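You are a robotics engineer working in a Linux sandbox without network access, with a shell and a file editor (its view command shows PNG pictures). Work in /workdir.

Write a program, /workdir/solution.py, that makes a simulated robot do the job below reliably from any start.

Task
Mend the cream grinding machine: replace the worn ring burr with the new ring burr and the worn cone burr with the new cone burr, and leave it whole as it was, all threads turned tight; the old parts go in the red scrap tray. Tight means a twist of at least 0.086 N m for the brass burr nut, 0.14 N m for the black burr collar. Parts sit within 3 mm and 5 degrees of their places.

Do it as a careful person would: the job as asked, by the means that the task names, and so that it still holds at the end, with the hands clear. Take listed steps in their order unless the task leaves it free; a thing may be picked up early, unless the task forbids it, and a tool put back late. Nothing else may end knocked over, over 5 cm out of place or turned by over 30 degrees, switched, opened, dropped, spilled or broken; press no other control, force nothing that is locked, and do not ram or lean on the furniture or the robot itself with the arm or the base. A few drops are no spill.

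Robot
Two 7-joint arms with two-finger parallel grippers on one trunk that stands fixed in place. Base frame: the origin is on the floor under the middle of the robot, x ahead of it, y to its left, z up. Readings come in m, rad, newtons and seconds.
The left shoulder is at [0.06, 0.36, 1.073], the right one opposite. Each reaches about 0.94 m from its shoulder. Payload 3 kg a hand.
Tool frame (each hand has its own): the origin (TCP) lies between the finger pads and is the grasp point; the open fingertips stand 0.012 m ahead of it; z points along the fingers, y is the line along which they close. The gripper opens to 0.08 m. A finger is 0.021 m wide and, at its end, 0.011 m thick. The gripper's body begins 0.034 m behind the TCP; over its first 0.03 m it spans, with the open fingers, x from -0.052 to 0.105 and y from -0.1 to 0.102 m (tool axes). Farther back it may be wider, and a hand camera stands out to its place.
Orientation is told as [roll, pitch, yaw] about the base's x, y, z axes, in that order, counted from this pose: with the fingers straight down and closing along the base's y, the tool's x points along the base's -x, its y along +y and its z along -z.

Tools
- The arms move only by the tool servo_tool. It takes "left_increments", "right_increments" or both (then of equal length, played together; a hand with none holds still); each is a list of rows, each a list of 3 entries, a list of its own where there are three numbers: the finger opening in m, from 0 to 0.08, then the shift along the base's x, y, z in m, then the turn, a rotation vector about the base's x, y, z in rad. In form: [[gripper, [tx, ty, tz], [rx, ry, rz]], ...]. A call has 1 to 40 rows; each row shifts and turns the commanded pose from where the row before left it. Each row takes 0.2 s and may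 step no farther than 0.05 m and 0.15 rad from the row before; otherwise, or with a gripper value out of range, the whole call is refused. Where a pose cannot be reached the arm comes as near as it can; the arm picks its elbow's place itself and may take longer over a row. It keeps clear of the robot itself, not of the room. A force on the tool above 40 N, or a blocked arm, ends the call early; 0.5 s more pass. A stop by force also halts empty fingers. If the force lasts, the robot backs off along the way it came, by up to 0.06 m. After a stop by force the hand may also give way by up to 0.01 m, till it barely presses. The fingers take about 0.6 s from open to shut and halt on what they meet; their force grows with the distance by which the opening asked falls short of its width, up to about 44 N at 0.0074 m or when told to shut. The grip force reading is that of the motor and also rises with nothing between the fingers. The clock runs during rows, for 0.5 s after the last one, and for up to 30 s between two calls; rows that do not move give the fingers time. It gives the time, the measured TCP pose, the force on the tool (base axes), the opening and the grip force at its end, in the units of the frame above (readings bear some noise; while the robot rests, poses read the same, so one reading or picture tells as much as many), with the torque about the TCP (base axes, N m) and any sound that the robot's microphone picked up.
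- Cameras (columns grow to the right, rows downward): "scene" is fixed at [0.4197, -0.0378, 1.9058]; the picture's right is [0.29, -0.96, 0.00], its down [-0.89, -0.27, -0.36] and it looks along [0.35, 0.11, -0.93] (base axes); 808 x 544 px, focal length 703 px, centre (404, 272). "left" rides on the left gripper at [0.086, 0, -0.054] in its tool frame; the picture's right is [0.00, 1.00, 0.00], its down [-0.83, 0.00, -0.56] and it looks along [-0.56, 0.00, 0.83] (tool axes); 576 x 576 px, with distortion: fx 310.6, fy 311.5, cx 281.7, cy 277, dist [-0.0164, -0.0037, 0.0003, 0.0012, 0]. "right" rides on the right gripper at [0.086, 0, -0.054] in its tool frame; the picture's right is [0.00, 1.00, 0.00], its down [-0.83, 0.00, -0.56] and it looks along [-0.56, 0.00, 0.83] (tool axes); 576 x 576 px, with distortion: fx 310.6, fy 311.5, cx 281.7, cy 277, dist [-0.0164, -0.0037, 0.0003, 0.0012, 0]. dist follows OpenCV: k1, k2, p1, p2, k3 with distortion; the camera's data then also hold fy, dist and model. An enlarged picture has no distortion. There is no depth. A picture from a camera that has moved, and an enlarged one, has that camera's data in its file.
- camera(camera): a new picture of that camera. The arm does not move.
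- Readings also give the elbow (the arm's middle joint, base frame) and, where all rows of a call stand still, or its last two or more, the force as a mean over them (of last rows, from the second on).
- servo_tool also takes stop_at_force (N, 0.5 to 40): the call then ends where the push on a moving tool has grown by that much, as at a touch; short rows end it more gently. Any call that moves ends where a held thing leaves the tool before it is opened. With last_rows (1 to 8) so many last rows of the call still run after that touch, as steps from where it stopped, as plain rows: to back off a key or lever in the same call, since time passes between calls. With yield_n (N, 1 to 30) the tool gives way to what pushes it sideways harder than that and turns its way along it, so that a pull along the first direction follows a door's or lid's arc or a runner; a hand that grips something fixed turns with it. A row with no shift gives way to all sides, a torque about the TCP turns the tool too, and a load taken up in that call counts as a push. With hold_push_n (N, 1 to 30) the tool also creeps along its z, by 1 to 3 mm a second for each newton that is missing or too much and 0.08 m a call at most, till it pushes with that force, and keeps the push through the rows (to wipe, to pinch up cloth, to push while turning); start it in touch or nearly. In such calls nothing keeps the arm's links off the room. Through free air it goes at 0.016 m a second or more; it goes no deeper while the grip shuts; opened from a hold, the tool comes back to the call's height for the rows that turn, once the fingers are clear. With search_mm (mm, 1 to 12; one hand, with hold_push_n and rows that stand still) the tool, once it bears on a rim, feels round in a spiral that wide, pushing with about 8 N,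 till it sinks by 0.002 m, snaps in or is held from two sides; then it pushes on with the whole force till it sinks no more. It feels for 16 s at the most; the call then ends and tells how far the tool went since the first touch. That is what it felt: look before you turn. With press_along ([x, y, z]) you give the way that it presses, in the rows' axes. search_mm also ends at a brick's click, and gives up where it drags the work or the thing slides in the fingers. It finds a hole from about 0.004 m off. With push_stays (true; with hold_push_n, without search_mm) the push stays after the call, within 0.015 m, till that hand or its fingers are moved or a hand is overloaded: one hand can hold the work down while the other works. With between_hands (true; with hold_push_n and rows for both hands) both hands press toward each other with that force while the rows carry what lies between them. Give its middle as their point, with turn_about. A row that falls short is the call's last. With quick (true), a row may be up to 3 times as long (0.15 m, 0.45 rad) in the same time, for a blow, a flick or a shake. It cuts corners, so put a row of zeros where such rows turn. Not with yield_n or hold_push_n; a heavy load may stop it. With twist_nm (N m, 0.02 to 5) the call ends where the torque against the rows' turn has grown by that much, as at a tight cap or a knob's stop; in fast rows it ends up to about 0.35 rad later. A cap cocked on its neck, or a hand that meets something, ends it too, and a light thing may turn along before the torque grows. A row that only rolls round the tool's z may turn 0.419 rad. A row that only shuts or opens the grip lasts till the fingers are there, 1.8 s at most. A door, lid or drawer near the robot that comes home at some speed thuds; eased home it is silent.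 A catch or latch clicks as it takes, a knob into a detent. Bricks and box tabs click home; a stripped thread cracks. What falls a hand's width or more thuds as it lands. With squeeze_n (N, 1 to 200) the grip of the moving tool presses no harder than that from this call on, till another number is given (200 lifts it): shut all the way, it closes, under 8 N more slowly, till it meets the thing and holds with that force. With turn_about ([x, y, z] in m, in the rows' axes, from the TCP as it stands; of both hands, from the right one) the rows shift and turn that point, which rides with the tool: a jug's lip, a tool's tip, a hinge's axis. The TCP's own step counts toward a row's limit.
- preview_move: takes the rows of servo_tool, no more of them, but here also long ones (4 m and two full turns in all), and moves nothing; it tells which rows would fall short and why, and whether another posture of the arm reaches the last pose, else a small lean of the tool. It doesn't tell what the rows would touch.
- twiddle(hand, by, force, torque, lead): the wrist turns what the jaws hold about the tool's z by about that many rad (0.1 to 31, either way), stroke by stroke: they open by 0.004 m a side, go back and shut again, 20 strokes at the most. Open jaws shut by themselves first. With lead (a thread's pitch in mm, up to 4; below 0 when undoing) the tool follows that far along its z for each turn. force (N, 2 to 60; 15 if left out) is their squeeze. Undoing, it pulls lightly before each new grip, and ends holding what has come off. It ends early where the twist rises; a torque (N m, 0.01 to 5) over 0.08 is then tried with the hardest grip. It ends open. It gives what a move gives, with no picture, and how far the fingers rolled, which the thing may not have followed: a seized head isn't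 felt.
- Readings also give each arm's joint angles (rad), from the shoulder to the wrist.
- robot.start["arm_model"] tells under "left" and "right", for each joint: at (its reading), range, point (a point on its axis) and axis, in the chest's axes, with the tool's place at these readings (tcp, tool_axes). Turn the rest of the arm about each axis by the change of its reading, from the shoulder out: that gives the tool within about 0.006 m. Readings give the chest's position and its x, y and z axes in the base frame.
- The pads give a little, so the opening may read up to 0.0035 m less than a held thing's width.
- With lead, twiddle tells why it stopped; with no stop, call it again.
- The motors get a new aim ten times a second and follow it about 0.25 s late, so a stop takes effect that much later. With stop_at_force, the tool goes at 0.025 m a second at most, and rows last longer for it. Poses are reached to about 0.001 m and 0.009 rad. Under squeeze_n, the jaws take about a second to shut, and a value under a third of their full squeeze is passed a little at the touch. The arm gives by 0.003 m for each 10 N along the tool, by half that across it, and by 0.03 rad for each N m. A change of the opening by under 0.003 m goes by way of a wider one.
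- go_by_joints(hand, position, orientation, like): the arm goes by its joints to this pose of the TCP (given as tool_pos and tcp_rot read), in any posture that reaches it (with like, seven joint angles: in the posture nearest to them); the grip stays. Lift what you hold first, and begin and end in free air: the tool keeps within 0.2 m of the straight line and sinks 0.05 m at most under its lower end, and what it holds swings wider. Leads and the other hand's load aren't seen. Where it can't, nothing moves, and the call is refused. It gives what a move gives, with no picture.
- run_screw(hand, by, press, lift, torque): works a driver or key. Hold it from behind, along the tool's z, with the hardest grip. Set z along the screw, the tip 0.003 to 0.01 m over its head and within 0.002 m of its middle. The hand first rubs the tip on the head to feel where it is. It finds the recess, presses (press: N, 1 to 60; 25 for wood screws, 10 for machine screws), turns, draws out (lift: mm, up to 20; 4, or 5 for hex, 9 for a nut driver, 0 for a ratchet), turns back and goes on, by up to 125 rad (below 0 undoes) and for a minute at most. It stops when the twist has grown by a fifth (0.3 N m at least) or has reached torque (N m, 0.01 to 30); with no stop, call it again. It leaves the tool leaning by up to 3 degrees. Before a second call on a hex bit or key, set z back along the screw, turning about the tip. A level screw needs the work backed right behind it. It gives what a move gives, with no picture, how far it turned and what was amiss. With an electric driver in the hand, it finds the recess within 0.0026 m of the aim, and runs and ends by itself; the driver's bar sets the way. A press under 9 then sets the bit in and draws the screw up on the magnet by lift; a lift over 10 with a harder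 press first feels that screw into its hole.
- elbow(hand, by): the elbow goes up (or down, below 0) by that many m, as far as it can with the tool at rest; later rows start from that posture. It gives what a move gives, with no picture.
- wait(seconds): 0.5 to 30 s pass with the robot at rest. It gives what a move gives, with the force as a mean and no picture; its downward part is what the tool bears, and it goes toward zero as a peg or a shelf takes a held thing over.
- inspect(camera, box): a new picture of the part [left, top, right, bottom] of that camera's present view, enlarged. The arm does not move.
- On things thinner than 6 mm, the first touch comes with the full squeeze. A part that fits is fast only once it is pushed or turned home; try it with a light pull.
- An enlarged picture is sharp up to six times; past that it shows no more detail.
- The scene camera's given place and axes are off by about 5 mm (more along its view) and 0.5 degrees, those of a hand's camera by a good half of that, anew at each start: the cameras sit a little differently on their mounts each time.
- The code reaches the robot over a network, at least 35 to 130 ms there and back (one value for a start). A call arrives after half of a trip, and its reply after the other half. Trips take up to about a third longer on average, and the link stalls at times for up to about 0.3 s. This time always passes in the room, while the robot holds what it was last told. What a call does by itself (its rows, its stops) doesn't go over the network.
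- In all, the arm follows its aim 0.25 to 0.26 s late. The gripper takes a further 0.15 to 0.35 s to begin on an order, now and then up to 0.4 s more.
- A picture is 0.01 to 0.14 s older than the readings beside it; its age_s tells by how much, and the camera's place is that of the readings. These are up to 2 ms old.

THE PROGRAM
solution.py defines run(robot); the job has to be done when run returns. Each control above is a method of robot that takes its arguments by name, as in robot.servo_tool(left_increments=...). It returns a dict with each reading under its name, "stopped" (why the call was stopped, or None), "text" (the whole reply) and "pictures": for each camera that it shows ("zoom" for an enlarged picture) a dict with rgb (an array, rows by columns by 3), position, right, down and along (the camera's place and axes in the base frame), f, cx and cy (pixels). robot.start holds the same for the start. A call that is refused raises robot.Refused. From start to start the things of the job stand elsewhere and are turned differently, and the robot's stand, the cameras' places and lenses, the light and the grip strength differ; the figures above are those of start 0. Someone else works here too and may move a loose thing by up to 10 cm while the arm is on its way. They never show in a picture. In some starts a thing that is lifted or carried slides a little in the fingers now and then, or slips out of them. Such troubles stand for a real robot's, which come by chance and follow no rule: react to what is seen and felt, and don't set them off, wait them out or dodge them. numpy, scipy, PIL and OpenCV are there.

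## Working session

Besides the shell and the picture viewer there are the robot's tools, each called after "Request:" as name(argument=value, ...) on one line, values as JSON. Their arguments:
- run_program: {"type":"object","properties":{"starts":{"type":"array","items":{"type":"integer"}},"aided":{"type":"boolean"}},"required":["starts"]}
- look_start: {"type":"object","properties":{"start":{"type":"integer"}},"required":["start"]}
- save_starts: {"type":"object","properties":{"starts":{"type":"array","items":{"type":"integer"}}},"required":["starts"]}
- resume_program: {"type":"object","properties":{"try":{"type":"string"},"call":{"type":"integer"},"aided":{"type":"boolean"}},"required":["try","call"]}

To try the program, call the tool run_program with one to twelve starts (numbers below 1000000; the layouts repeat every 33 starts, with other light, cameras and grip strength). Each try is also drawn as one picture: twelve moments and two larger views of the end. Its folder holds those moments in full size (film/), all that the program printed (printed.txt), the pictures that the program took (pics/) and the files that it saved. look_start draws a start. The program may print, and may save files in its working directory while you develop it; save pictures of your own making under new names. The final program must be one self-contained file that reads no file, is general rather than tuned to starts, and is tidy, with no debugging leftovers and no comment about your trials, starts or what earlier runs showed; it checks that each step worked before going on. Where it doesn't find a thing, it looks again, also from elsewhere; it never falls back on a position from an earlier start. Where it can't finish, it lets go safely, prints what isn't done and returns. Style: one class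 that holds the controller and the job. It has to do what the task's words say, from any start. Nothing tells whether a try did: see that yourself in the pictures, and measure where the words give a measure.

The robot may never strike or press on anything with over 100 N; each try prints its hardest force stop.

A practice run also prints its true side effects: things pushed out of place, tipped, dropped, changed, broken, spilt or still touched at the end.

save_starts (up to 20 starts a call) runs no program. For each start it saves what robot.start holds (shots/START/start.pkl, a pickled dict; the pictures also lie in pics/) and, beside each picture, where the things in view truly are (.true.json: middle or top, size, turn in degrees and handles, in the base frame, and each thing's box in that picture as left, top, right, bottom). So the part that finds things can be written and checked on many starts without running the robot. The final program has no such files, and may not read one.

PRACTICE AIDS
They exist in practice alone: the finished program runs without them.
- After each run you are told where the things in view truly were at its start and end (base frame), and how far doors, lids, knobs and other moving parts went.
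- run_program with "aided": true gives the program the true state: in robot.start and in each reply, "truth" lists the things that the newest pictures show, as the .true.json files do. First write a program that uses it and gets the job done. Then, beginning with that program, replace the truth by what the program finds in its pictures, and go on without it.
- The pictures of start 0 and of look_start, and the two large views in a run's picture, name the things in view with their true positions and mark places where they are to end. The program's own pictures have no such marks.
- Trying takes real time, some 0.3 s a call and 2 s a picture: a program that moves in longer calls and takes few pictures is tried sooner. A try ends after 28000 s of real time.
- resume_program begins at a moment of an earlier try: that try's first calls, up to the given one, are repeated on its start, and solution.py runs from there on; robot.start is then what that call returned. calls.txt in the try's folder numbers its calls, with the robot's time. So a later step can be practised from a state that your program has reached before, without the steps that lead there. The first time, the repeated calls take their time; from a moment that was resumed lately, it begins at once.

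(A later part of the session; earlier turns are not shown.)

Request:
run_program(starts=[0,1,2,5,6,12,15,17,27,32,13,22], aided=true)

```text
start 0: the program ran to its end; ended at 899 s after 513 calls; force stops 0; side effects: none; picture: runs/013_start0/film.png
truly, at the start (base frame, m): new cone burr middle [0.655, 0.193, 0.764], turned -126.0 degrees; new ring burr middle [0.823, 0.285, 0.764], turned -32.0 degrees; bean hopper middle [0.763, 0.06, 0.923], turned -90.0 degrees; black burr collar middle [0.763, 0.06, 0.885], turned -90.0 degrees; walnut hopper lid middle [0.763, 0.06, 0.955], turned -90.0 degrees; scrap top [0.858, -0.185, 0.756], turned -90.0 degrees; cream grinding machine middle [0.745, 0.06, 0.826], turned -90.0 degrees
truly, at the end (base frame, m): new cone burr middle [0.763, 0.06, 0.879], turned -102.0 degrees; new ring burr middle [0.763, 0.06, 0.876], turned -44.0 degrees; bean hopper middle [0.763, 0.06, 0.923], turned -82.0 degrees; brass burr nut middle [0.763, 0.06, 0.899], turned -36.0 degrees; black burr collar middle [0.763, 0.06, 0.885], turned 113.0 degrees; walnut hopper lid middle [0.763, 0.06, 0.955], turned -82.0 degrees; worn ring burr middle [0.841, -0.205, 0.768], turned -174.0 degrees; worn cone burr middle [0.859, -0.155, 0.768], turned 12.0 degrees; scrap top [0.858, -0.185, 0.756], turned -90.0 degrees
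 r[-0.003, 0.003, -0.408] F[0.1, -1.0, -0.9] T-0.03 w0.0575 g26.7  
  #501 867.1 fit>home_in l n2 p[0.7639, 0.0612, 0.9539] e[-0.1, 0.5, -0.1] r[0.002, -0.002, -0.409] F[0.5, -0.1, -0.3] T0.02 w0.0575 g26.3  
  #502 868.1 fit>home_in l n2 p[0.7639, 0.061, 0.9535] e[0.3, 0.3, -0.5] r[0.001, -0.002, -0.399] F[-0.4, 0.2, -1.0] T-0.01 w0.0575 g26.1  
  #503 869.0 fit>home_in l n2 p[0.7628, 0.0608, 0.9543] e[-0.4, -0.0, -0.0] r[0.001, -0.002, -0.399] F[0.2, -0.1, -0.4] T-0.01 w0.0575 g25.9  
  #504 870.9 fit>feel l n11 p[0.763, 0.0601, 0.9443] e[-0.2, -0.7, 16.3] r[0.001, -0.002, -0.399] F[0.2, -0.1, -0.7] T-0.02 w0.0575 g26.3 {'stop_at_force': 5.0} stopped in row 7 (left hand): the force on the tool changed by as much as was asked; the commanded pose now lies on the row's line, as far along as the tool got
hopper: stopped 9.3 mm short
  #505 888.7 fit>feel_round l n2 p[0.7619, 0.0594, 0.9336] e[-1.3, -1.4, -10.7] r[0.007, -0.007, -0.328] F[-0.75, 0.11, 6.77] T0.04 w0.0573 g26.7 {'hold_push_n': 8, 'search_mm': 3} the left tool went since the first touch: [-0.0011, -0.0008, -0.001]
  #506 889.9 fit>feel l n3 p[0.762, 0.0595, 0.9336] e[0.1, 0.1, 5.6] r[0.005, -0.007, -0.328] F[1.0, 0.4, 0.2] T-0.02 w0.0573 g25.9 {'stop_at_force': 5.0} stopped in row 3 (left hand): the force on the tool changed by as much as was asked; the commanded pose now lies on the row's line, as far along as the tool got
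hopper: stopped -1.4 mm short
  #507 891.0 fit>release>set_fingers l n1 p[0.762, 0.0595, 0.9336] e[0.1, 0.1, 0.0] r[0.005, -0.007, -0.328] F[-0.2, 0.33, -0.05] T-0.01 w0.0695 g0.0  
  #508 892.6 fit l n5 p[0.7617, 0.0593, 0.9903] e[-0.2, -0.1, 1.7] r[0.005, -0.007, -0.328] F[-0.4, 0.0, 0.5] T-0.01 w0.0695 g0.1  
  #509 893.7 find>look_at_machine>set_fingers l n1 p[0.7617, 0.0594, 0.9903] e[-0.2, 0.0, 1.7] r[0.005, -0.007, -0.328] F[0.01, 0.0, 0.34] T-0.04 w0.08 g0.1  
  #510 894.9 find>look_at_machine>go l n3 p[0.7628, 0.061, 1.0038] e[-0.2, 1.0, 1.8] r[0.0, 0.0, -0.402] F[0.17, 0.11, 0.18] T0.0 w0.08 g0.0  
  #511 PIC 65 left machine hopper [('bean hopper', [0.763, 0.06, 0.923], 0.892, 0, -82.0), ('walnut hopper lid', [0.763, 0.06, 0.955], 0.948, 0, -82.0)]
done
  #512 898.1 _run_module_as_main>_run_code>go l n13 p[0.48, 0.4014, 1.103] e[-0.1, 1.4, 0.1] r[-0.002, 0.003, -0.004] F[-0.73, 0.55, 0.17] T0.03 w0.08 g0.1  
  #513 899.1 _run_module_as_main>_run_code>go r n2 p[0.4794, -0.398, 1.1057] e[-0.7, 2.0, 2.8] r[0.005, 0.004, 0.004] F[-0.03, -0.1, 0.07] T0.0 w0.0314 g0.1

start 1: the program ran to its end; ended at 341 s after 196 calls; force stops 0; side effects: none; picture: runs/013_start1/film.png
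truly, at the start (base frame, m): new cone burr middle [0.568, 0.128, 0.759], turned -32.0 degrees; new ring burr middle [0.727, 0.151, 0.764], turned -79.0 degrees; bean hopper middle [0.713, 0.01, 0.923], turned -90.0 degrees; black burr collar middle [0.713, 0.01, 0.885], turned -90.0 degrees; walnut hopper lid middle [0.713, 0.01, 0.955], turned -90.0 degrees; scrap top [0.808, -0.235, 0.756], turned -90.0 degrees; red scrap tray middle [0.808, -0.235, 0.765], turned -90.0 degrees; cream grinding machine middle [0.695, 0.009, 0.826], turned -90.0 degrees
truly, at the end (base frame, m): new cone burr middle [0.568, 0.128, 0.759], turned -32.0 degrees; new ring burr middle [0.727, 0.151, 0.764], turned -79.0 degrees; bean hopper middle [0.643, -0.154, 0.783], turned -83.0 degrees; brass burr nut middle [0.609, 0.201, 0.76], turned 23.0 degrees; black burr collar middle [0.643, -0.288, 0.771], turned -66.0 degrees; walnut hopper lid middle [0.643, -0.154, 0.815], turned -83.0 degrees; worn ring burr middle [0.808, -0.265, 0.768], turned -180.0 degrees; worn cone burr middle [0.807, -0.205, 0.768], turned -35.0 degrees; scrap top [0.808, -0.235, 0.756], turned -90.0 degrees
[-0.002, 0.0, 0.516] F[0.5, -0.2, 0.7] T0.02 w0.0401 g0.1  
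  #182 312.6 lift_off>feel r n4 p[0.7135, 0.0099, 0.8958] e[0.4, -0.7, 0.4] r[-0.002, 0.0, 0.515] F[-0.9, -0.7, -0.5] T0.02 w0.0401 g0.0 {'stop_at_force': 5.0} 
  #183 313.7 lift_off>home_in r n3 p[0.7127, 0.0096, 0.8935] e[-0.3, -0.4, 0.5] r[0.005, -0.004, 0.506] F[-0.18, -0.41, -0.24] T0.0 w0.0401 g0.1  
  #184 315.2 lift_off>grip>set_fingers r n1 p[0.7126, 0.0096, 0.8933] e[-0.4, -0.4, 0.3] r[0.005, -0.004, 0.506] F[0.16, 0.18, 0.05] T0.03 w0.0192 g28.7 {'squeeze_n': 30} 
  #185 317.8 lift_off>feel r n10 p[0.7139, 0.0086, 0.9394] e[0.9, -1.4, -0.6] r[0.005, -0.004, 0.506] F[-0.1, -0.2, -0.5] T0.02 w0.0192 g28.9 {'stop_at_force': 12.0} 
  #186 323.7 set_down>go r n16 p[0.8084, -0.2064, 0.8138] e[0.4, -1.4, 1.8] r[0.0, -0.007, 1.459] F[0.02, 0.03, -0.51] T0.01 w0.0192 g28.6  
  #187 326.7 set_down>feel r n17 p[0.807, -0.2055, 0.7821] e[-1.0, -0.5, 20.1] r[0.0, -0.007, 1.459] F[-0.1, 0.2, 0.6] T-0.03 w0.0192 g28.4 {'stop_at_force': 3.0} stopped in row 12 (right hand): the force on the tool changed by as much as was asked; the commanded pose now lies on the row's line, as far along as the tool got
  #188 328.2 set_down>release>set_fingers r n1 p[0.807, -0.2055, 0.7822] e[-1.0, -0.5, 0.1] r[0.0, -0.007, 1.459] F[-0.04, -0.17, 0.05] T0.01 w0.0316 g0.0  
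  #189 329.7 set_down r n5 p[0.8075, -0.2047, 0.8418] e[-0.5, 0.3, -0.3] r[0.0, -0.007, 1.459] F[-0.2, 0.04, 0.26] T0.01 w0.0316 g0.1  
  #190 PIC 23 right loose worn cone [('new cone burr', [0.568, 0.128, 0.759], 0.737, 39, -32.0), ('worn cone burr', [0.807, -0.205, 0.768], 0.756, 0, -35.0)]
  #191 330.9 pick>set_fingers l n1 p[0.4807, 0.3986, 1.1026] e[0.8, -1.3, -0.4] r[-0.003, 0.0, 0.0] F[0.09, -0.15, 0.01] T0.06 w0.05 g0.0  
  #192 334.1 pick>go>go r n13 p[0.479, -0.4014, 1.1024] e[-0.9, -1.3, -0.6] r[0.003, -0.009, -0.009] F[-0.69, -0.1, 0.07] T0.02 w0.0316 g0.1  
  #193 337.1 pick>go l n12 p[0.5688, 0.1267, 0.8218] e[0.8, -1.3, -1.2] r[-0.004, -0.003, -0.475] F[0.31, -0.65, -0.05] T0.03 w0.05 g0.0  
  #194 PIC 24 left loose new cone [('new cone burr', [0.568, 0.128, 0.759], 0.737, 39, -32.0)]
not finished: toppled new cone
  #195 340.1 _run_module_as_main>_run_code>go l n12 p[0.4836, 0.3987, 1.1031] e[3.7, -1.2, 0.1] r[-0.005, 0.002, -0.002] F[-0.42, 0.41, 0.57] T-0.02 w0.05 g0.0  
  #196 341.1 _run_module_as_main>_run_code>go r n2 p[0.4794, -0.4016, 1.1024] e[-0.5, -1.5, -0.6] r[0.003, -0.007, -0.009] F[-0.3, -0.17, 0.03] T0.03 w0.0316 g0.0

start 2: the program ran to its end; ended at 804 s after 475 calls; force stops 0; side effects: none; picture: runs/013_start2/film.png
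truly, at the start (base frame, m): new cone burr middle [0.649, 0.266, 0.764], turned -123.0 degrees; new ring burr middle [0.756, 0.156, 0.764], turned 102.0 degrees; bean hopper middle [0.763, 0.06, 0.923], turned -90.0 degrees; black burr collar middle [0.763, 0.06, 0.885], turned -90.0 degrees; walnut hopper lid middle [0.763, 0.06, 0.955], turned -90.0 degrees; scrap top [0.858, -0.185, 0.756], turned -90.0 degrees
truly, at the end (base frame, m): new cone burr middle [0.762, 0.06, 0.879], turned -135.0 degrees; new ring burr middle [0.763, 0.06, 0.876], turned -178.0 degrees; bean hopper middle [0.763, 0.06, 0.923], turned -87.0 degrees; black burr collar middle [0.763, 0.06, 0.885], turned 114.0 degrees; walnut hopper lid middle [0.763, 0.06, 0.955], turned -87.0 degrees; worn ring burr middle [0.842, -0.205, 0.768], turned -175.0 degrees; worn cone burr middle [0.86, -0.155, 0.768], turned 12.0 degrees; scrap top [0.858, -0.185, 0.756], turned -90.0 degrees
.2] r[0.0, 0.0, -0.398] F[-0.07, 0.05, -0.73] T0.02 w0.0574 g31.8  
  #463 771.4 fit>home_in l n2 p[0.7624, 0.0602, 0.9536] e[0.9, -0.3, -0.6] r[0.0, 0.002, -0.407] F[0.1, 0.2, 0.3] T-0.02 w0.0574 g31.7  
  #464 772.3 fit>home_in l n2 p[0.7618, 0.0603, 0.9545] e[0.5, -0.5, 0.1] r[0.0, 0.002, -0.407] F[-0.6, 0.1, -0.2] T-0.01 w0.0574 g32.0  
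  #465 773.3 fit>home_in l n2 p[0.7618, 0.0604, 0.9543] e[0.4, -0.6, 0.2] r[0.0, 0.002, -0.398] F[-0.3, 0.3, -0.3] T-0.01 w0.0574 g32.1  
  #466 775.2 fit>feel l n11 p[0.7621, 0.0604, 0.9449] e[0.7, -0.6, 16.9] r[0.0, -0.004, -0.398] F[-0.1, -0.3, -0.2] T0.01 w0.0574 g32.3 {'stop_at_force': 5.0} stopped in row 7 (left hand): the force on the tool changed by as much as was asked; the commanded pose now lies on the row's line, as far along as the tool got
hopper: stopped 9.9 mm short
  #467 793.5 fit>feel_round l n2 p[0.7633, 0.0599, 0.9339] e[1.9, -1.1, -11.0] r[-0.002, -0.002, -0.382] F[0.37, -0.92, 6.73] T0.03 w0.0572 g32.2 {'hold_push_n': 8, 'search_mm': 3} the left tool went since the first touch: [0.0012, -0.0005, -0.0006]
  #468 794.6 fit>feel l n3 p[0.7634, 0.0599, 0.934] e[0.1, 0.0, 6.0] r[0.0, -0.003, -0.387] F[-0.3, -0.9, -0.9] T0.04 w0.0572 g31.4 {'stop_at_force': 5.0} stopped in row 3 (left hand): the force on the tool changed by as much as was asked; the commanded pose now lies on the row's line, as far along as the tool got
hopper: stopped -1.0 mm short
  #469 795.8 fit>release>set_fingers l n1 p[0.7638, 0.0608, 0.934] e[0.5, 0.9, 0.0] r[0.008, -0.002, -0.396] F[-0.47, -0.23, 0.03] T-0.03 w0.0694 g0.0  
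  #470 797.3 fit l n5 p[0.7642, 0.0609, 0.989] e[0.9, 1.0, -0.0] r[0.008, -0.002, -0.396] F[-1.1, -0.1, 0.6] T-0.01 w0.0694 g0.0  
  #471 798.5 find>look_at_machine>set_fingers l n1 p[0.7642, 0.0608, 0.9889] e[0.9, 0.9, -0.1] r[0.008, -0.002, -0.396] F[0.05, -0.32, 0.21] T0.0 w0.08 g0.0  
  #472 799.6 find>look_at_machine>go l n3 p[0.7644, 0.061, 1.0015] e[1.4, 1.0, -0.5] r[0.009, 0.0, -0.413] F[0.16, 0.28, 0.28] T-0.02 w0.08 g0.0  
  #473 PIC 59 left machine hopper [('bean hopper', [0.763, 0.06, 0.923], 0.892, 0, -87.0), ('walnut hopper lid', [0.763, 0.06, 0.955], 0.948, 0, -87.0)]
done
  #474 802.9 _run_module_as_main>_run_code>go l n13 p[0.4793, 0.4008, 1.1027] e[-0.6, 0.8, -0.3] r[0.003, -0.002, -0.012] F[-0.15, 0.32, -0.18] T-0.02 w0.08 g0.1  
  #475 803.8 _run_module_as_main>_run_code>go r n2 p[0.4785, -0.4021, 1.103] e[-1.4, -2.1, 0.0] r[-0.004, 0.005, -0.005] F[0.23, -0.32, 0.0] T0.02 w0.0313 g0.1

start 5: the program ran to its end; ended at 711 s after 417 calls; force stops 0; side effects: none; picture: runs/013_start5/film.png
truly, at the start (base frame, m): new cone burr middle [0.759, 0.021, 0.764], turned -59.0 degrees; new ring burr middle [0.813, 0.113, 0.764], turned -168.0 degrees; bean hopper middle [0.713, -0.09, 0.923], turned -90.0 degrees; black burr collar middle [0.713, -0.09, 0.885], turned -90.0 degrees; walnut hopper lid middle [0.713, -0.09, 0.955], turned -90.0 degrees; scrap top [0.808, -0.335, 0.756], turned -90.0 degrees; cream grinding machine middle [0.695, -0.09, 0.826], turned -90.0 degrees
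truly, at the end (base frame, m): new cone burr middle [0.713, -0.089, 0.879], turned 2.0 degrees; new ring burr middle [0.713, -0.089, 0.876], turned -179.0 degrees; bean hopper middle [0.713, -0.09, 0.923], turned -91.0 degrees; black burr collar middle [0.713, -0.089, 0.885], turned 77.0 degrees; walnut hopper lid middle [0.713, -0.09, 0.955], turned -91.0 degrees; worn ring burr middle [0.808, -0.365, 0.768], turned -54.0 degrees; worn cone burr middle [0.808, -0.305, 0.768], turned -22.0 degrees; scrap top [0.808, -0.335, 0.756], turned -90.0 degrees
 e[0.8, -1.2, -0.3] r[0.002, 0.0, 0.398] F[0.38, 0.21, -0.41] T-0.02 w0.0576 g24.2  
  #403 PIC 51 right held hopper [('bean hopper', [0.713, -0.091, 0.958], 0.927, 0, -90.0), ('walnut hopper lid', [0.713, -0.091, 0.99], 0.983, 0, -90.0)]
  #404 PIC 52 right under hopper [('bean hopper', [0.713, -0.091, 0.958], 0.927, 0, -90.0), ('walnut hopper lid', [0.713, -0.091, 0.99], 0.983, 0, -90.0)]
  #405 694.5 fit>home_in r n4 p[0.7136, -0.0915, 0.9538] e[0.2, -0.4, -0.2] r[0.002, 0.0, 0.4] F[0.02, 0.18, -0.7] T0.02 w0.0576 g24.2  
  #406 695.5 fit>home_in r n2 p[0.7136, -0.0915, 0.9536] e[0.3, -0.7, -0.6] r[0.002, 0.0, 0.391] F[0.4, -0.2, -0.8] T0.0 w0.0576 g24.7  
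  #407 696.5 fit>home_in r n2 p[0.7136, -0.0916, 0.9536] e[0.5, -1.0, -0.8] r[0.002, 0.0, 0.389] F[-0.4, -0.3, -0.1] T0.0 w0.0576 g23.8  
  #408 697.5 fit>home_in r n2 p[0.7136, -0.0916, 0.9537] e[0.6, -1.3, -0.9] r[0.002, 0.0, 0.389] F[0.0, -0.5, 0.1] T0.01 w0.0576 g24.5  
  #409 698.5 fit>home_in r n2 p[0.7135, -0.0906, 0.9535] e[0.6, -0.5, -1.3] r[0.002, 0.0, 0.391] F[-1.3, -0.5, -1.0] T0.0 w0.0576 g23.6  
  #410 701.2 fit>feel r n12 p[0.7137, -0.0895, 0.9345] e[0.8, 0.6, 6.5] r[-0.003, 0.002, 0.391] F[-0.4, 0.6, 1.0] T0.0 w0.0576 g23.9 {'stop_at_force': 5.0} stopped in row 11 (right hand): the force on the tool changed by as much as was asked; the commanded pose now lies on the row's line, as far along as the tool got
hopper: stopped -0.5 mm short
  #411 702.4 fit>release>set_fingers r n1 p[0.7139, -0.0908, 0.9347] e[1.0, -0.7, 0.2] r[-0.005, 0.002, 0.391] F[-0.07, 0.55, 0.36] T0.04 w0.0695 g0.0  
  #412 704.0 fit r n5 p[0.7131, -0.091, 0.9895] e[0.2, -0.9, 0.0] r[-0.005, 0.002, 0.391] F[-0.8, 0.8, 0.8] T0.0 w0.0695 g0.0  
  #413 705.4 find>look_at_machine>set_fingers r n1 p[0.7131, -0.091, 0.9895] e[0.2, -0.9, 0.0] r[-0.005, 0.002, 0.391] F[0.11, -0.05, 0.11] T0.0 w0.0798 g0.2  
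  #414 706.6 find>look_at_machine>go r n3 p[0.7142, -0.0899, 1.0014] e[1.2, 0.1, -0.6] r[0.002, 0.0, 0.396] F[0.03, 0.09, 0.37] T-0.02 w0.0798 g0.0  
  #415 PIC 53 right machine hopper [('bean hopper', [0.713, -0.09, 0.923], 0.892, 0, -91.0), ('walnut hopper lid', [0.713, -0.09, 0.955], 0.948, 0, -91.0)]
done
  #416 707.7 _run_module_as_main>_run_code>go l n2 p[0.4794, 0.399, 1.1023] e[-0.6, -0.9, -0.8] r[0.0, -0.002, 0.01] F[-0.09, 0.1, 0.17] T0.03 w0.08 g0.0  
  #417 710.7 _run_module_as_main>_run_code>go r n12 p[0.4822, -0.4022, 1.1027] e[2.2, -2.1, -0.4] r[0.0, 0.002, 0.002] F[-0.66, -0.52, -0.16] T0.0 w0.0798 g0.0

start 6: the program ran to its end; ended at 346 s after 197 calls; force stops 0; side effects: sg cone is still touched; picture: runs/013_start6/film.png
truly, at the start (base frame, m): new cone burr middle [0.833, 0.067, 0.764], turned 75.0 degrees; new ring burr middle [0.732, 0.213, 0.764], turned -129.0 degrees; bean hopper middle [0.763, -0.04, 0.923], turned -90.0 degrees; black burr collar middle [0.763, -0.04, 0.885], turned -90.0 degrees; walnut hopper lid middle [0.763, -0.04, 0.955], turned -90.0 degrees; scrap top [0.858, -0.285, 0.756], turned -90.0 degrees
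truly, at the end (base frame, m): new cone burr middle [0.475, 0.4, 1.086], turned 165.0 degrees; new ring burr middle [0.732, 0.213, 0.764], turned -128.0 degrees; bean hopper middle [0.694, -0.204, 0.783], turned -70.0 degrees; brass burr nut middle [0.722, -0.358, 0.76], turned -23.0 degrees; black burr collar middle [0.68, 0.112, 0.771], turned -156.0 degrees; walnut hopper lid middle [0.694, -0.204, 0.815], turned -70.0 degrees; worn ring burr middle [0.85, -0.294, 0.768], turned -107.0 degrees; worn cone burr middle [0.85, -0.242, 0.768], turned -35.0 degrees; scrap top [0.858, -0.285, 0.756], turned -90.0 degrees
ot
  #181 317.5 set_down>release>set_fingers r n1 p[0.8498, -0.2448, 0.7838] e[-0.2, 0.2, 0.0] r[-0.002, -0.152, 1.396] F[-0.08, 0.13, -0.1] T0.01 w0.0313 g0.1  
  #182 319.0 set_down r n5 p[0.8501, -0.2445, 0.8432] e[0.1, 0.5, -0.6] r[-0.002, -0.152, 1.396] F[-0.3, -0.1, 0.13] T-0.02 w0.0313 g0.0  
  #183 PIC 23 right loose worn cone [('new cone burr', [0.833, 0.067, 0.764], 0.752, 0, 75.0), ('worn cone burr', [0.85, -0.242, 0.768], 0.756, 0, -35.0)]
  #184 320.7 pick>set_fingers l n1 p[0.4813, 0.4, 1.1023] e[1.5, 0.0, -0.7] r[-0.002, 0.003, 0.002] F[-0.1, 0.16, -0.13] T0.01 w0.0499 g0.0  
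  #185 324.3 pick>go>go r n13 p[0.4792, -0.3999, 1.1019] e[-0.6, 0.1, -1.1] r[0.0, 0.002, -0.009] F[-0.89, -0.31, 0.22] T-0.02 w0.0313 g0.0  
  #186 327.9 pick>go l n15 p[0.8358, 0.0664, 0.8416] e[2.8, -0.6, -1.1] r[0.098, -0.394, -1.618] F[0.86, -0.54, 0.0] T0.0 w0.0499 g0.0  
  #187 PIC 24 left loose new cone [('new cone burr', [0.833, 0.067, 0.764], 0.752, 0, 75.0)]
  #188 329.6 pick>home_in l n5 p[0.8343, 0.0672, 0.8034] e[1.3, 0.2, -1.3] r[0.098, -0.394, -1.618] F[0.17, 0.02, -0.38] T0.02 w0.04 g0.1  
  #189 330.5 pick>home_in l n2 p[0.8341, 0.0666, 0.8048] e[2.1, -0.2, -1.0] r[0.103, -0.402, -1.628] F[-0.3, -0.1, 0.4] T0.0 w0.04 g0.1  
  #190 331.5 pick>home_in l n2 p[0.8327, 0.0673, 0.8047] e[1.4, 0.2, -1.0] r[0.103, -0.402, -1.628] F[0.4, 0.0, 0.5] T0.0 w0.04 g0.0  
  #191 332.8 pick>feel l n4 p[0.8328, 0.0673, 0.7841] e[1.5, 0.2, -1.6] r[0.103, -0.402, -1.628] F[-0.8, -0.3, -0.4] T0.04 w0.04 g0.1 {'stop_at_force': 4.0} 
  #192 334.0 pick>home_in l n3 p[0.8348, 0.0673, 0.7813] e[1.8, 0.3, -1.4] r[0.098, -0.395, -1.618] F[0.21, -0.14, 0.12] T0.0 w0.04 g0.0  
  #193 334.9 pick>home_in l n2 p[0.8335, 0.0666, 0.7827] e[1.9, -0.2, -1.2] r[0.098, -0.394, -1.627] F[0.6, 0.2, 0.4] T-0.02 w0.04 g0.1  
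  #194 336.3 pick>grip>set_fingers l n1 p[0.8335, 0.0668, 0.783] e[1.9, 0.0, -0.9] r[0.103, -0.401, -1.628] F[-0.04, 0.02, 0.51] T0.04 w0.0194 g26.1 {'squeeze_n': 30} 
  #195 337.6 pick l n4 p[0.8329, 0.0672, 0.8131] e[1.3, 0.4, -0.8] r[0.103, -0.401, -1.628] F[0.7, -0.3, -0.6] T-0.02 w0.0194 g26.1  
not finished: there is no room to set the new cone down
  #196 345.4 _run_module_as_main>_run_code>go l n21 p[0.4827, 0.4001, 1.1025] e[2.9, 0.1, -0.5] r[-0.002, 0.005, 0.003] F[-0.59, 0.3, -0.28] T0.01 w0.0194 g25.2  
  #197 346.4 _run_module_as_main>_run_code>go r n2 p[0.4794, -0.3993, 1.102] e[-0.4, 0.7, -1.0] r[0.0, 0.002, -0.009] F[0.07, 0.25, -0.36] T-0.01 w0.0313 g0.1

start 12: the program ran to its end; ended at 516 s after 300 calls; force stops 0; side effects: none; picture: runs/013_start12/film.png
truly, at the start (base frame, m): new cone burr middle [0.668, 0.245, 0.764], turned -105.0 degrees; new ring burr middle [0.568, 0.239, 0.76], turned 64.0 degrees; bean hopper middle [0.713, 0.06, 0.923], turned -90.0 degrees; black burr collar middle [0.713, 0.06, 0.885], turned -90.0 degrees; walnut hopper lid middle [0.713, 0.06, 0.955], turned -90.0 degrees; scrap top [0.808, -0.185, 0.756], turned -90.0 degrees
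truly, at the end (base frame, m): new cone burr middle [0.712, 0.06, 0.879], turned -130.0 degrees; new ring burr middle [0.567, 0.239, 0.76], turned 64.0 degrees; bean hopper middle [0.643, -0.103, 0.783], turned -83.0 degrees; brass burr nut middle [0.713, 0.06, 0.899], turned 42.0 degrees; black burr collar middle [0.631, -0.237, 0.771], turned -78.0 degrees; walnut hopper lid middle [0.643, -0.103, 0.815], turned -83.0 degrees; worn ring burr middle [0.809, -0.155, 0.768], turned -63.0 degrees; worn cone burr middle [0.808, -0.214, 0.768], turned -39.0 degrees; scrap top [0.808, -0.185, 0.756], turned -90.0 degrees
.972] F[0.1, 0.17, -0.01] T0.02 w0.0199 g33.2 {'squeeze_n': 200} 
  #286 497.4 fit>probe>tighten>roll l n28 p[0.7128, 0.0598, 0.9046] e[0.1, 0.1, 0.1] r[-0.002, 0.0, 0.948] F[1.1, -0.9, 0.7] T-0.05 w0.0199 g33.1 {'twist_nm': 0.13} stopped in row 3 (left hand): the torque grew by the amount asked; the commanded pose is now the measured one
  #287 498.6 fit>probe>tighten>regrip>release>set_fingers l n1 p[0.7128, 0.0599, 0.9046] e[0.0, 0.1, 0.0] r[0.0, 0.0, 0.95] F[0.23, -0.02, -0.26] T0.02 w0.0318 g0.1  
  #288 499.6 fit>probe>tighten>regrip>roll l n2 p[0.7128, 0.0599, 0.9046] e[0.0, 0.1, 0.0] r[0.0, 0.0, 0.972] F[1.1, 0.5, -0.1] T0.01 w0.0318 g0.2  
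  #289 500.8 fit>probe>tighten>regrip>grip>set_fingers l n1 p[0.7128, 0.0599, 0.9046] e[0.0, 0.1, 0.0] r[-0.002, 0.0, 0.972] F[-0.01, 0.06, 0.14] T0.0 w0.0197 g32.8 {'squeeze_n': 200} 
the nut holds against a twist of 0.130 N m
  #290 PIC 35 left probe nut [('brass burr nut', [0.713, 0.06, 0.899], 0.891, 0, 42.0), ('walnut hopper lid', [0.643, -0.103, 0.815], 0.808, 0, -83.0)]
  #291 502.0 fit>release>set_fingers l n1 p[0.7129, 0.0599, 0.9046] e[0.1, 0.1, 0.0] r[-0.002, 0.0, 0.972] F[-0.02, 0.04, -0.03] T0.01 w0.0318 g0.1  
  #292 503.6 fit l n5 p[0.7126, 0.0592, 0.9604] e[-0.2, -0.6, 0.8] r[0.0, 0.0, 0.972] F[-0.6, -0.6, 0.1] T0.03 w0.0318 g0.1  
  #293 505.2 find>look_at_machine>set_fingers l n1 p[0.7126, 0.0592, 0.9605] e[-0.2, -0.6, 0.9] r[0.0, 0.0, 0.972] F[-0.38, -0.06, 0.04] T0.02 w0.0799 g0.1  
  #294 508.4 find>look_at_machine>go l n13 p[0.7125, 0.0597, 0.9475] e[-0.5, -0.3, 0.5] r[0.004, 0.0, -0.428] F[0.0, -0.07, 0.17] T0.01 w0.0799 g0.0  
  #295 PIC 36 left machine nut [('brass burr nut', [0.713, 0.06, 0.899], 0.891, 0, 42.0), ('walnut hopper lid', [0.643, -0.103, 0.815], 0.808, 0, -83.0)]
  #296 510.0 pick>set_fingers l n1 p[0.7125, 0.0597, 0.9474] e[-0.5, -0.3, 0.4] r[0.003, 0.0, -0.426] F[0.1, -0.04, 0.14] T-0.02 w0.066 g0.1  
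  #297 512.5 pick>go l n9 p[0.5685, 0.2392, 0.819] e[0.5, 0.2, -0.5] r[0.003, 0.003, -0.274] F[0.13, -0.01, -0.13] T0.03 w0.066 g0.0  
  #298 PIC 37 left loose new ring [('new ring burr', [0.567, 0.239, 0.76], 0.736, 25, 64.0)]
not finished: toppled new ring
  #299 515.1 _run_module_as_main>_run_code>go l n10 p[0.4797, 0.4012, 1.104] e[-0.3, 1.2, 1.0] r[-0.002, 0.002, 0.002] F[-0.44, 0.11, 0.47] T0.0 w0.066 g0.0  
  #300 516.1 _run_module_as_main>_run_code>go r n2 p[0.4776, -0.3994, 1.1044] e[-2.4, 0.6, 1.4] r[-0.005, -0.005, -0.012] F[-0.2, 0.01, 0.03] T0.02 w0.0313 g0.1

start 15: the program ran to its end; ended at 745 s after 423 calls; force stops 0; side effects: none; picture: runs/013_start15/film.png
truly, at the start (base frame, m): new cone burr middle [0.688, -0.08, 0.764], turned -74.0 degrees; new ring burr middle [0.647, 0.165, 0.764], turned -131.0 degrees; bean hopper middle [0.713, 0.01, 0.923], turned -90.0 degrees; black burr collar middle [0.713, 0.01, 0.885], turned -90.0 degrees; walnut hopper lid middle [0.713, 0.01, 0.955], turned -90.0 degrees; scrap top [0.808, -0.235, 0.756], turned -90.0 degrees
truly, at the end (base frame, m): new cone burr middle [0.713, 0.01, 0.879], turned -129.0 degrees; new ring burr middle [0.713, 0.01, 0.876], turned -110.0 degrees; bean hopper middle [0.713, 0.01, 0.923], turned -87.0 degrees; black burr collar middle [0.713, 0.01, 0.885], turned 114.0 degrees; walnut hopper lid middle [0.713, 0.01, 0.955], turned -87.0 degrees; worn ring burr middle [0.808, -0.266, 0.768], turned -180.0 degrees; worn cone burr middle [0.808, -0.205, 0.768], turned -35.0 degrees; scrap top [0.808, -0.235, 0.756], turned -90.0 degrees
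lid', [0.713, 0.009, 0.991], 0.983, 0, -90.0)]
  #411 PIC 54 right under hopper [('bean hopper', [0.713, 0.008, 0.959], 0.927, 0, -90.0), ('walnut hopper lid', [0.713, 0.008, 0.991], 0.983, 0, -90.0)]
  #412 713.4 fit>home_in r n4 p[0.7144, 0.0094, 0.9543] e[0.3, -1.1, 0.3] r[-0.002, -0.005, 0.519] F[-0.18, -0.12, -0.89] T-0.02 w0.0571 g21.1  
  #413 714.4 fit>home_in r n2 p[0.714, 0.0101, 0.9542] e[0.1, -1.2, 0.4] r[-0.002, 0.004, 0.519] F[-0.8, 0.5, -1.4] T-0.01 w0.0571 g21.4  
  #414 716.3 fit>feel r n11 p[0.7135, 0.0106, 0.9453] e[-0.4, -0.7, 17.3] r[-0.003, 0.004, 0.519] F[0.8, -0.4, -0.6] T0.03 w0.0571 g20.9 {'stop_at_force': 5.0} stopped in row 6 (right hand): the force on the tool changed by as much as was asked; the commanded pose now lies on the row's line, as far along as the tool got
hopper: stopped 10.3 mm short
  #415 734.2 fit>feel_round r n2 p[0.7133, 0.0105, 0.9334] e[-0.6, -0.8, -11.9] r[-0.002, -0.007, 0.541] F[0.57, -1.82, 6.52] T0.0 w0.0573 g20.7 {'hold_push_n': 8, 'search_mm': 3} the right tool went since the first touch: [-0.0007, 0.0, -0.0017]
  #416 735.5 fit>feel r n3 p[0.7134, 0.0104, 0.9334] e[0.1, -0.1, 5.4] r[0.0, -0.005, 0.541] F[1.3, -1.0, 1.8] T0.02 w0.0573 g20.7 {'stop_at_force': 5.0} stopped in row 3 (right hand): the force on the tool changed by as much as was asked; the commanded pose now lies on the row's line, as far along as the tool got
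hopper: stopped -1.6 mm short
  #417 737.0 fit>release>set_fingers r n1 p[0.7122, 0.0101, 0.9333] e[-1.1, -0.4, -0.1] r[0.0, 0.003, 0.541] F[0.39, -0.23, 0.07] T-0.01 w0.0696 g0.0  
  #418 738.6 fit r n5 p[0.7129, 0.0103, 0.9883] e[-0.4, -0.2, -0.1] r[0.0, 0.003, 0.541] F[0.2, -0.5, 0.6] T0.02 w0.0696 g0.1  
  #419 739.8 find>look_at_machine>set_fingers r n1 p[0.7129, 0.0103, 0.9883] e[-0.4, -0.2, -0.1] r[0.0, 0.003, 0.541] F[0.03, 0.21, 0.03] T-0.01 w0.0801 g0.1  
  #420 741.0 find>look_at_machine>go r n3 p[0.7124, 0.0099, 1.0022] e[-0.6, -0.1, 0.2] r[0.0, 0.013, 0.515] F[-0.38, -0.13, 0.59] T-0.02 w0.0801 g0.0  
  #421 PIC 55 right machine hopper [('bean hopper', [0.713, 0.01, 0.923], 0.892, 0, -87.0), ('walnut hopper lid', [0.713, 0.01, 0.955], 0.948, 0, -87.0)]
done
  #422 742.1 _run_module_as_main>_run_code>go l n2 p[0.4811, 0.4002, 1.1032] e[1.1, 0.2, 0.2] r[0.0, 0.002, -0.002] F[0.14, 0.07, -0.11] T-0.03 w0.08 g0.1  
  #423 745.3 _run_module_as_main>_run_code>go r n13 p[0.4779, -0.4014, 1.1031] e[-2.1, -1.4, 0.1] r[0.004, 0.011, 0.0] F[-0.72, -0.57, 0.08] T0.02 w0.0801 g0.1

start 17: the program ran to its end; ended at 787 s after 457 calls; force stops 0; side effects: none; picture: runs/013_start17/film.png
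truly, at the start (base frame, m): new cone burr middle [0.611, 0.202, 0.764], turned 51.0 degrees; new ring burr middle [0.831, 0.114, 0.764], turned -46.0 degrees; bean hopper middle [0.713, 0.01, 0.923], turned -90.0 degrees; black burr collar middle [0.713, 0.01, 0.885], turned -90.0 degrees; walnut hopper lid middle [0.713, 0.01, 0.955], turned -90.0 degrees; scrap top [0.808, -0.235, 0.756], turned -90.0 degrees; cream grinding machine middle [0.695, 0.01, 0.826], turned -90.0 degrees
truly, at the end (base frame, m): new cone burr middle [0.714, 0.01, 0.879], turned 42.0 degrees; new ring burr middle [0.713, 0.01, 0.876], turned -82.0 degrees; bean hopper middle [0.713, 0.01, 0.923], turned -54.0 degrees; black burr collar middle [0.713, 0.01, 0.885], turned 114.0 degrees; walnut hopper lid middle [0.713, 0.01, 0.955], turned -54.0 degrees; worn ring burr middle [0.807, -0.265, 0.768], turned -180.0 degrees; worn cone burr middle [0.809, -0.206, 0.768], turned -36.0 degrees; scrap top [0.808, -0.235, 0.756], turned -90.0 degrees
 0.0091, 0.9534] e[-0.8, -3.1, -0.8] r[0.005, 0.004, -0.492] F[0.2, 0.5, 0.1] T0.05 w0.0572 g29.1  
  #446 769.0 fit>home_in l n2 p[0.7141, 0.0109, 0.9534] e[-0.7, -2.0, -1.1] r[0.0, -0.003, -0.492] F[-0.1, 0.3, 0.7] T-0.03 w0.0572 g29.4  
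  #447 770.0 fit>home_in l n2 p[0.7143, 0.0106, 0.9545] e[-0.6, -1.9, -0.4] r[0.0, -0.003, -0.492] F[0.5, 0.3, -0.1] T0.02 w0.0572 g28.5  
  #448 771.9 fit>feel l n12 p[0.7144, 0.0103, 0.9464] e[-0.5, -2.2, 18.4] r[0.0, -0.003, -0.492] F[-0.1, -0.3, -0.8] T0.0 w0.0572 g28.6 {'stop_at_force': 5.0} stopped in row 6 (left hand): the force on the tool changed by as much as was asked; the commanded pose now lies on the row's line, as far along as the tool got
hopper: stopped 11.4 mm short
  #449 775.6 fit>feel_round l n2 p[0.7134, 0.0099, 0.9351] e[-1.5, -2.6, -11.3] r[0.002, 0.0, -0.49] F[-3.06, 0.36, 4.95] T-0.01 w0.0572 g29.0 {'hold_push_n': 8, 'search_mm': 3} the left tool went since the first touch: [-0.001, 0.0, -0.0109] | stopped in row 2 (left hand): it sank and bears again, or is held from two sides; the commanded pose is now the measured one
  #450 776.7 fit>feel l n3 p[0.7136, 0.0096, 0.9351] e[0.2, -0.3, 7.1] r[0.002, 0.0, -0.49] F[-0.7, -0.8, -0.1] T0.06 w0.0572 g29.7 {'stop_at_force': 5.0} stopped in row 2 (left hand): the force on the tool changed by as much as was asked; the commanded pose now lies on the row's line, as far along as the tool got
hopper: stopped 0.1 mm short
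  #451 778.0 fit>release>set_fingers l n1 p[0.7135, 0.0096, 0.9351] e[0.1, -0.3, 0.0] r[0.002, 0.0, -0.49] F[0.08, -0.2, -0.07] T0.0 w0.0692 g0.1  
  #452 779.6 fit l n5 p[0.7133, 0.0104, 0.9901] e[-0.1, 0.5, -0.0] r[0.002, 0.0, -0.49] F[0.2, 0.5, -0.6] T0.0 w0.0692 g0.2  
  #453 780.9 find>look_at_machine>set_fingers l n1 p[0.7133, 0.0104, 0.9901] e[-0.1, 0.5, -0.0] r[0.002, 0.0, -0.49] F[0.23, 0.0, 0.0] T-0.01 w0.0802 g0.0  
  #454 782.1 find>look_at_machine>go l n3 p[0.7127, 0.0099, 1.002] e[-0.3, -0.1, 0.0] r[-0.005, 0.001, -0.49] F[-0.15, -0.3, -0.08] T0.02 w0.0802 g0.2  
  #455 PIC 55 left machine hopper [('bean hopper', [0.713, 0.01, 0.923], 0.892, 0, -54.0), ('walnut hopper lid', [0.713, 0.01, 0.955], 0.948, 0, -54.0)]
done
  #456 785.5 _run_module_as_main>_run_code>go l n13 p[0.4809, 0.4011, 1.1049] e[0.8, 1.1, 1.8] r[-0.002, 0.005, 0.0] F[-0.38, 0.46, 0.06] T0.0 w0.0802 g0.0  
  #457 786.6 _run_module_as_main>_run_code>go r n2 p[0.4794, -0.4008, 1.1021] e[-0.7, -0.8, -1.0] r[0.0, 0.0, 0.007] F[0.2, 0.04, 0.02] T0.0 w0.0801 g0.0

start 27: the program ran to its end; ended at 735 s after 458 calls; force stops 0; side effects: none; picture: runs/013_start27/film.png
truly, at the start (base frame, m): new cone burr middle [0.665, 0.114, 0.764], turned 45.0 degrees; new ring burr middle [0.636, 0.254, 0.764], turned -81.0 degrees; bean hopper middle [0.713, 0.01, 0.923], turned -90.0 degrees; black burr collar middle [0.713, 0.01, 0.885], turned -90.0 degrees; walnut hopper lid middle [0.713, 0.01, 0.955], turned -90.0 degrees; scrap top [0.808, -0.235, 0.756], turned -90.0 degrees
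truly, at the end (base frame, m): new cone burr middle [0.714, 0.009, 0.879], turned 84.0 degrees; new ring burr middle [0.714, 0.009, 0.876], turned -97.0 degrees; bean hopper middle [0.713, 0.009, 0.923], turned -54.0 degrees; black burr collar middle [0.713, 0.01, 0.885], turned 114.0 degrees; walnut hopper lid middle [0.713, 0.009, 0.955], turned -54.0 degrees; worn ring burr middle [0.808, -0.265, 0.768], turned -180.0 degrees; worn cone burr middle [0.808, -0.206, 0.768], turned -36.0 degrees; scrap top [0.808, -0.235, 0.756], turned -90.0 degrees
[0.8, -2.0, -1.3] r[0.002, 0.0, -0.492] F[-0.2, 0.3, -0.3] T0.0 w0.0575 g25.1  
  #447 718.0 fit>home_in l n2 p[0.7116, 0.0088, 0.9546] e[0.5, -2.2, -0.6] r[0.002, 0.0, -0.492] F[-0.4, 0.4, -0.9] T0.01 w0.0575 g25.2  
  #448 719.0 fit>home_in l n2 p[0.7116, 0.0088, 0.9545] e[0.2, -2.4, -0.4] r[0.002, 0.0, -0.492] F[-0.2, -0.4, 0.0] T0.0 w0.0575 g25.3  
  #449 720.9 fit>feel l n12 p[0.7124, 0.0097, 0.9457] e[1.0, -1.5, 17.7] r[-0.001, -0.003, -0.492] F[2.1, -0.9, 1.0] T0.06 w0.0575 g24.8 {'stop_at_force': 5.0} stopped in row 7 (left hand): the force on the tool changed by as much as was asked; the commanded pose now lies on the row's line, as far along as the tool got
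hopper: stopped 10.7 mm short
  #450 724.4 fit>feel_round l n2 p[0.7137, 0.009, 0.9348] e[2.3, -2.2, -10.9] r[-0.004, 0.0, -0.485] F[2.0, -0.3, 4.44] T-0.02 w0.0575 g25.3 {'hold_push_n': 8, 'search_mm': 3} the left tool went since the first touch: [0.0015, -0.0006, -0.0111] | stopped in row 2 (left hand): it sank and bears again, or is held from two sides; the commanded pose is now the measured one
  #451 725.5 fit>feel l n3 p[0.7138, 0.0089, 0.9348] e[0.1, -0.1, 6.8] r[-0.004, 0.0, -0.485] F[-1.0, 0.3, 0.3] T0.03 w0.0575 g25.2 {'stop_at_force': 5.0} stopped in row 3 (left hand): the force on the tool changed by as much as was asked; the commanded pose now lies on the row's line, as far along as the tool got
hopper: stopped -0.2 mm short
  #452 726.7 fit>release>set_fingers l n1 p[0.7138, 0.0089, 0.9348] e[0.1, -0.1, 0.0] r[-0.004, 0.0, -0.485] F[-0.04, 0.17, -0.01] T0.01 w0.0694 g0.0  
  #453 728.2 fit l n5 p[0.7142, 0.01, 0.9894] e[0.5, 1.0, -0.4] r[-0.004, 0.0, -0.485] F[-0.3, -0.8, 0.5] T0.0 w0.0694 g0.1  
  #454 729.2 find>look_at_machine>set_fingers l n1 p[0.7147, 0.0095, 0.9896] e[1.0, 0.5, -0.2] r[-0.004, 0.0, -0.485] F[-0.12, 0.16, -0.17] T-0.02 w0.0802 g0.1  
  #455 730.4 find>look_at_machine>go l n3 p[0.7133, 0.0107, 1.0023] e[0.3, 0.7, 0.3] r[-0.004, 0.0, -0.494] F[-0.33, 0.01, 0.23] T-0.01 w0.0802 g0.1  
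  #456 PIC 55 left machine hopper [('bean hopper', [0.713, 0.009, 0.923], 0.892, 0, -54.0), ('walnut hopper lid', [0.713, 0.009, 0.955], 0.948, 0, -54.0)]
done
  #457 733.6 _run_module_as_main>_run_code>go l n13 p[0.4814, 0.3986, 1.1053] e[1.5, -1.4, 2.4] r[0.002, 0.002, 0.0] F[-0.64, 0.82, -0.07] T0.03 w0.0802 g0.0  
  #458 734.6 _run_module_as_main>_run_code>go r n2 p[0.4811, -0.3975, 1.1019] e[1.2, 2.5, -1.0] r[-0.002, -0.005, 0.015] F[0.22, -0.07, -0.29] T-0.02 w0.0801 g0.0

start 32: the program ran to its end; ended at 620 s after 350 calls; force stops 1, the hardest at 40 N; side effects: none; picture: runs/013_start32/film.png
truly, at the start (base frame, m): new cone burr middle [0.806, 0.061, 0.764], turned 150.0 degrees; new ring burr middle [0.799, 0.177, 0.764], turned -113.0 degrees; bean hopper middle [0.763, -0.04, 0.923], turned -90.0 degrees; black burr collar middle [0.763, -0.04, 0.885], turned -90.0 degrees; walnut hopper lid middle [0.763, -0.04, 0.955], turned -90.0 degrees; scrap top [0.858, -0.285, 0.756], turned -90.0 degrees
truly, at the end (base frame, m): new cone burr middle [0.763, -0.04, 0.879], turned -57.0 degrees; new ring burr middle [0.738, 0.051, 0.764], turned -118.0 degrees; bean hopper middle [0.694, -0.198, 0.783], turned -75.0 degrees; brass burr nut middle [0.763, -0.04, 0.899], turned -177.0 degrees; black burr collar middle [0.68, 0.127, 0.771], turned -43.0 degrees; walnut hopper lid middle [0.694, -0.198, 0.815], turned -75.0 degrees; worn ring burr middle [0.851, -0.294, 0.768], turned -107.0 degrees; worn cone burr middle [0.85, -0.245, 0.768], turned -20.0 degrees; scrap top [0.858, -0.285, 0.756], turned -90.0 degrees
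7 g0.0  
  #337 597.6 pick>home_in l n2 p[0.7997, 0.177, 0.7995] e[3.1, -1.8, -1.0] r[0.0, -0.005, -0.288] F[-0.4, -0.2, 0.3] T-0.01 w0.0657 g0.1  
  #338 599.2 pick>feel l n5 p[0.8, 0.1772, 0.7778] e[3.4, -1.6, -0.2] r[0.0, -0.005, -0.288] F[-0.7, -1.3, 0.9] T0.01 w0.0657 g0.1 {'stop_at_force': 4.0} 
  #339 600.4 pick>home_in l n3 p[0.8015, 0.1758, 0.775] e[2.5, -1.2, -0.5] r[-0.002, 0.003, -0.297] F[-0.17, 0.06, -0.3] T-0.01 w0.0657 g0.1  
  #340 601.4 pick>home_in l n2 p[0.8004, 0.1766, 0.7753] e[3.4, -1.4, -0.6] r[0.0, -0.005, -0.288] F[0.2, 1.3, 0.6] T0.0 w0.0657 g0.0  
  #341 602.4 pick>home_in l n2 p[0.7995, 0.1769, 0.7753] e[3.3, -1.3, -0.7] r[-0.002, 0.004, -0.288] F[0.0, 0.1, 0.3] T0.0 w0.0657 g0.1  
  #342 604.2 pick>grip>set_fingers l n1 p[0.7994, 0.1769, 0.7752] e[3.2, -1.3, -0.8] r[-0.002, 0.004, -0.288] F[0.07, -0.25, 0.08] T0.0 w0.0455 g27.2 {'squeeze_n': 30} 
  #343 605.6 pick l n4 p[0.7992, 0.1766, 0.8061] e[3.0, -1.6, 0.1] r[-0.002, 0.003, -0.29] F[0.3, -0.4, -0.6] T0.01 w0.0455 g27.1  
  #344 611.0 set_down>go l n13 p[0.7077, 0.0872, 0.811] e[4.7, -2.8, 5.5] r[-0.007, 0.002, -1.176] F[-1.53, -1.2, 10.26] T0.04 w0.0455 g26.7  
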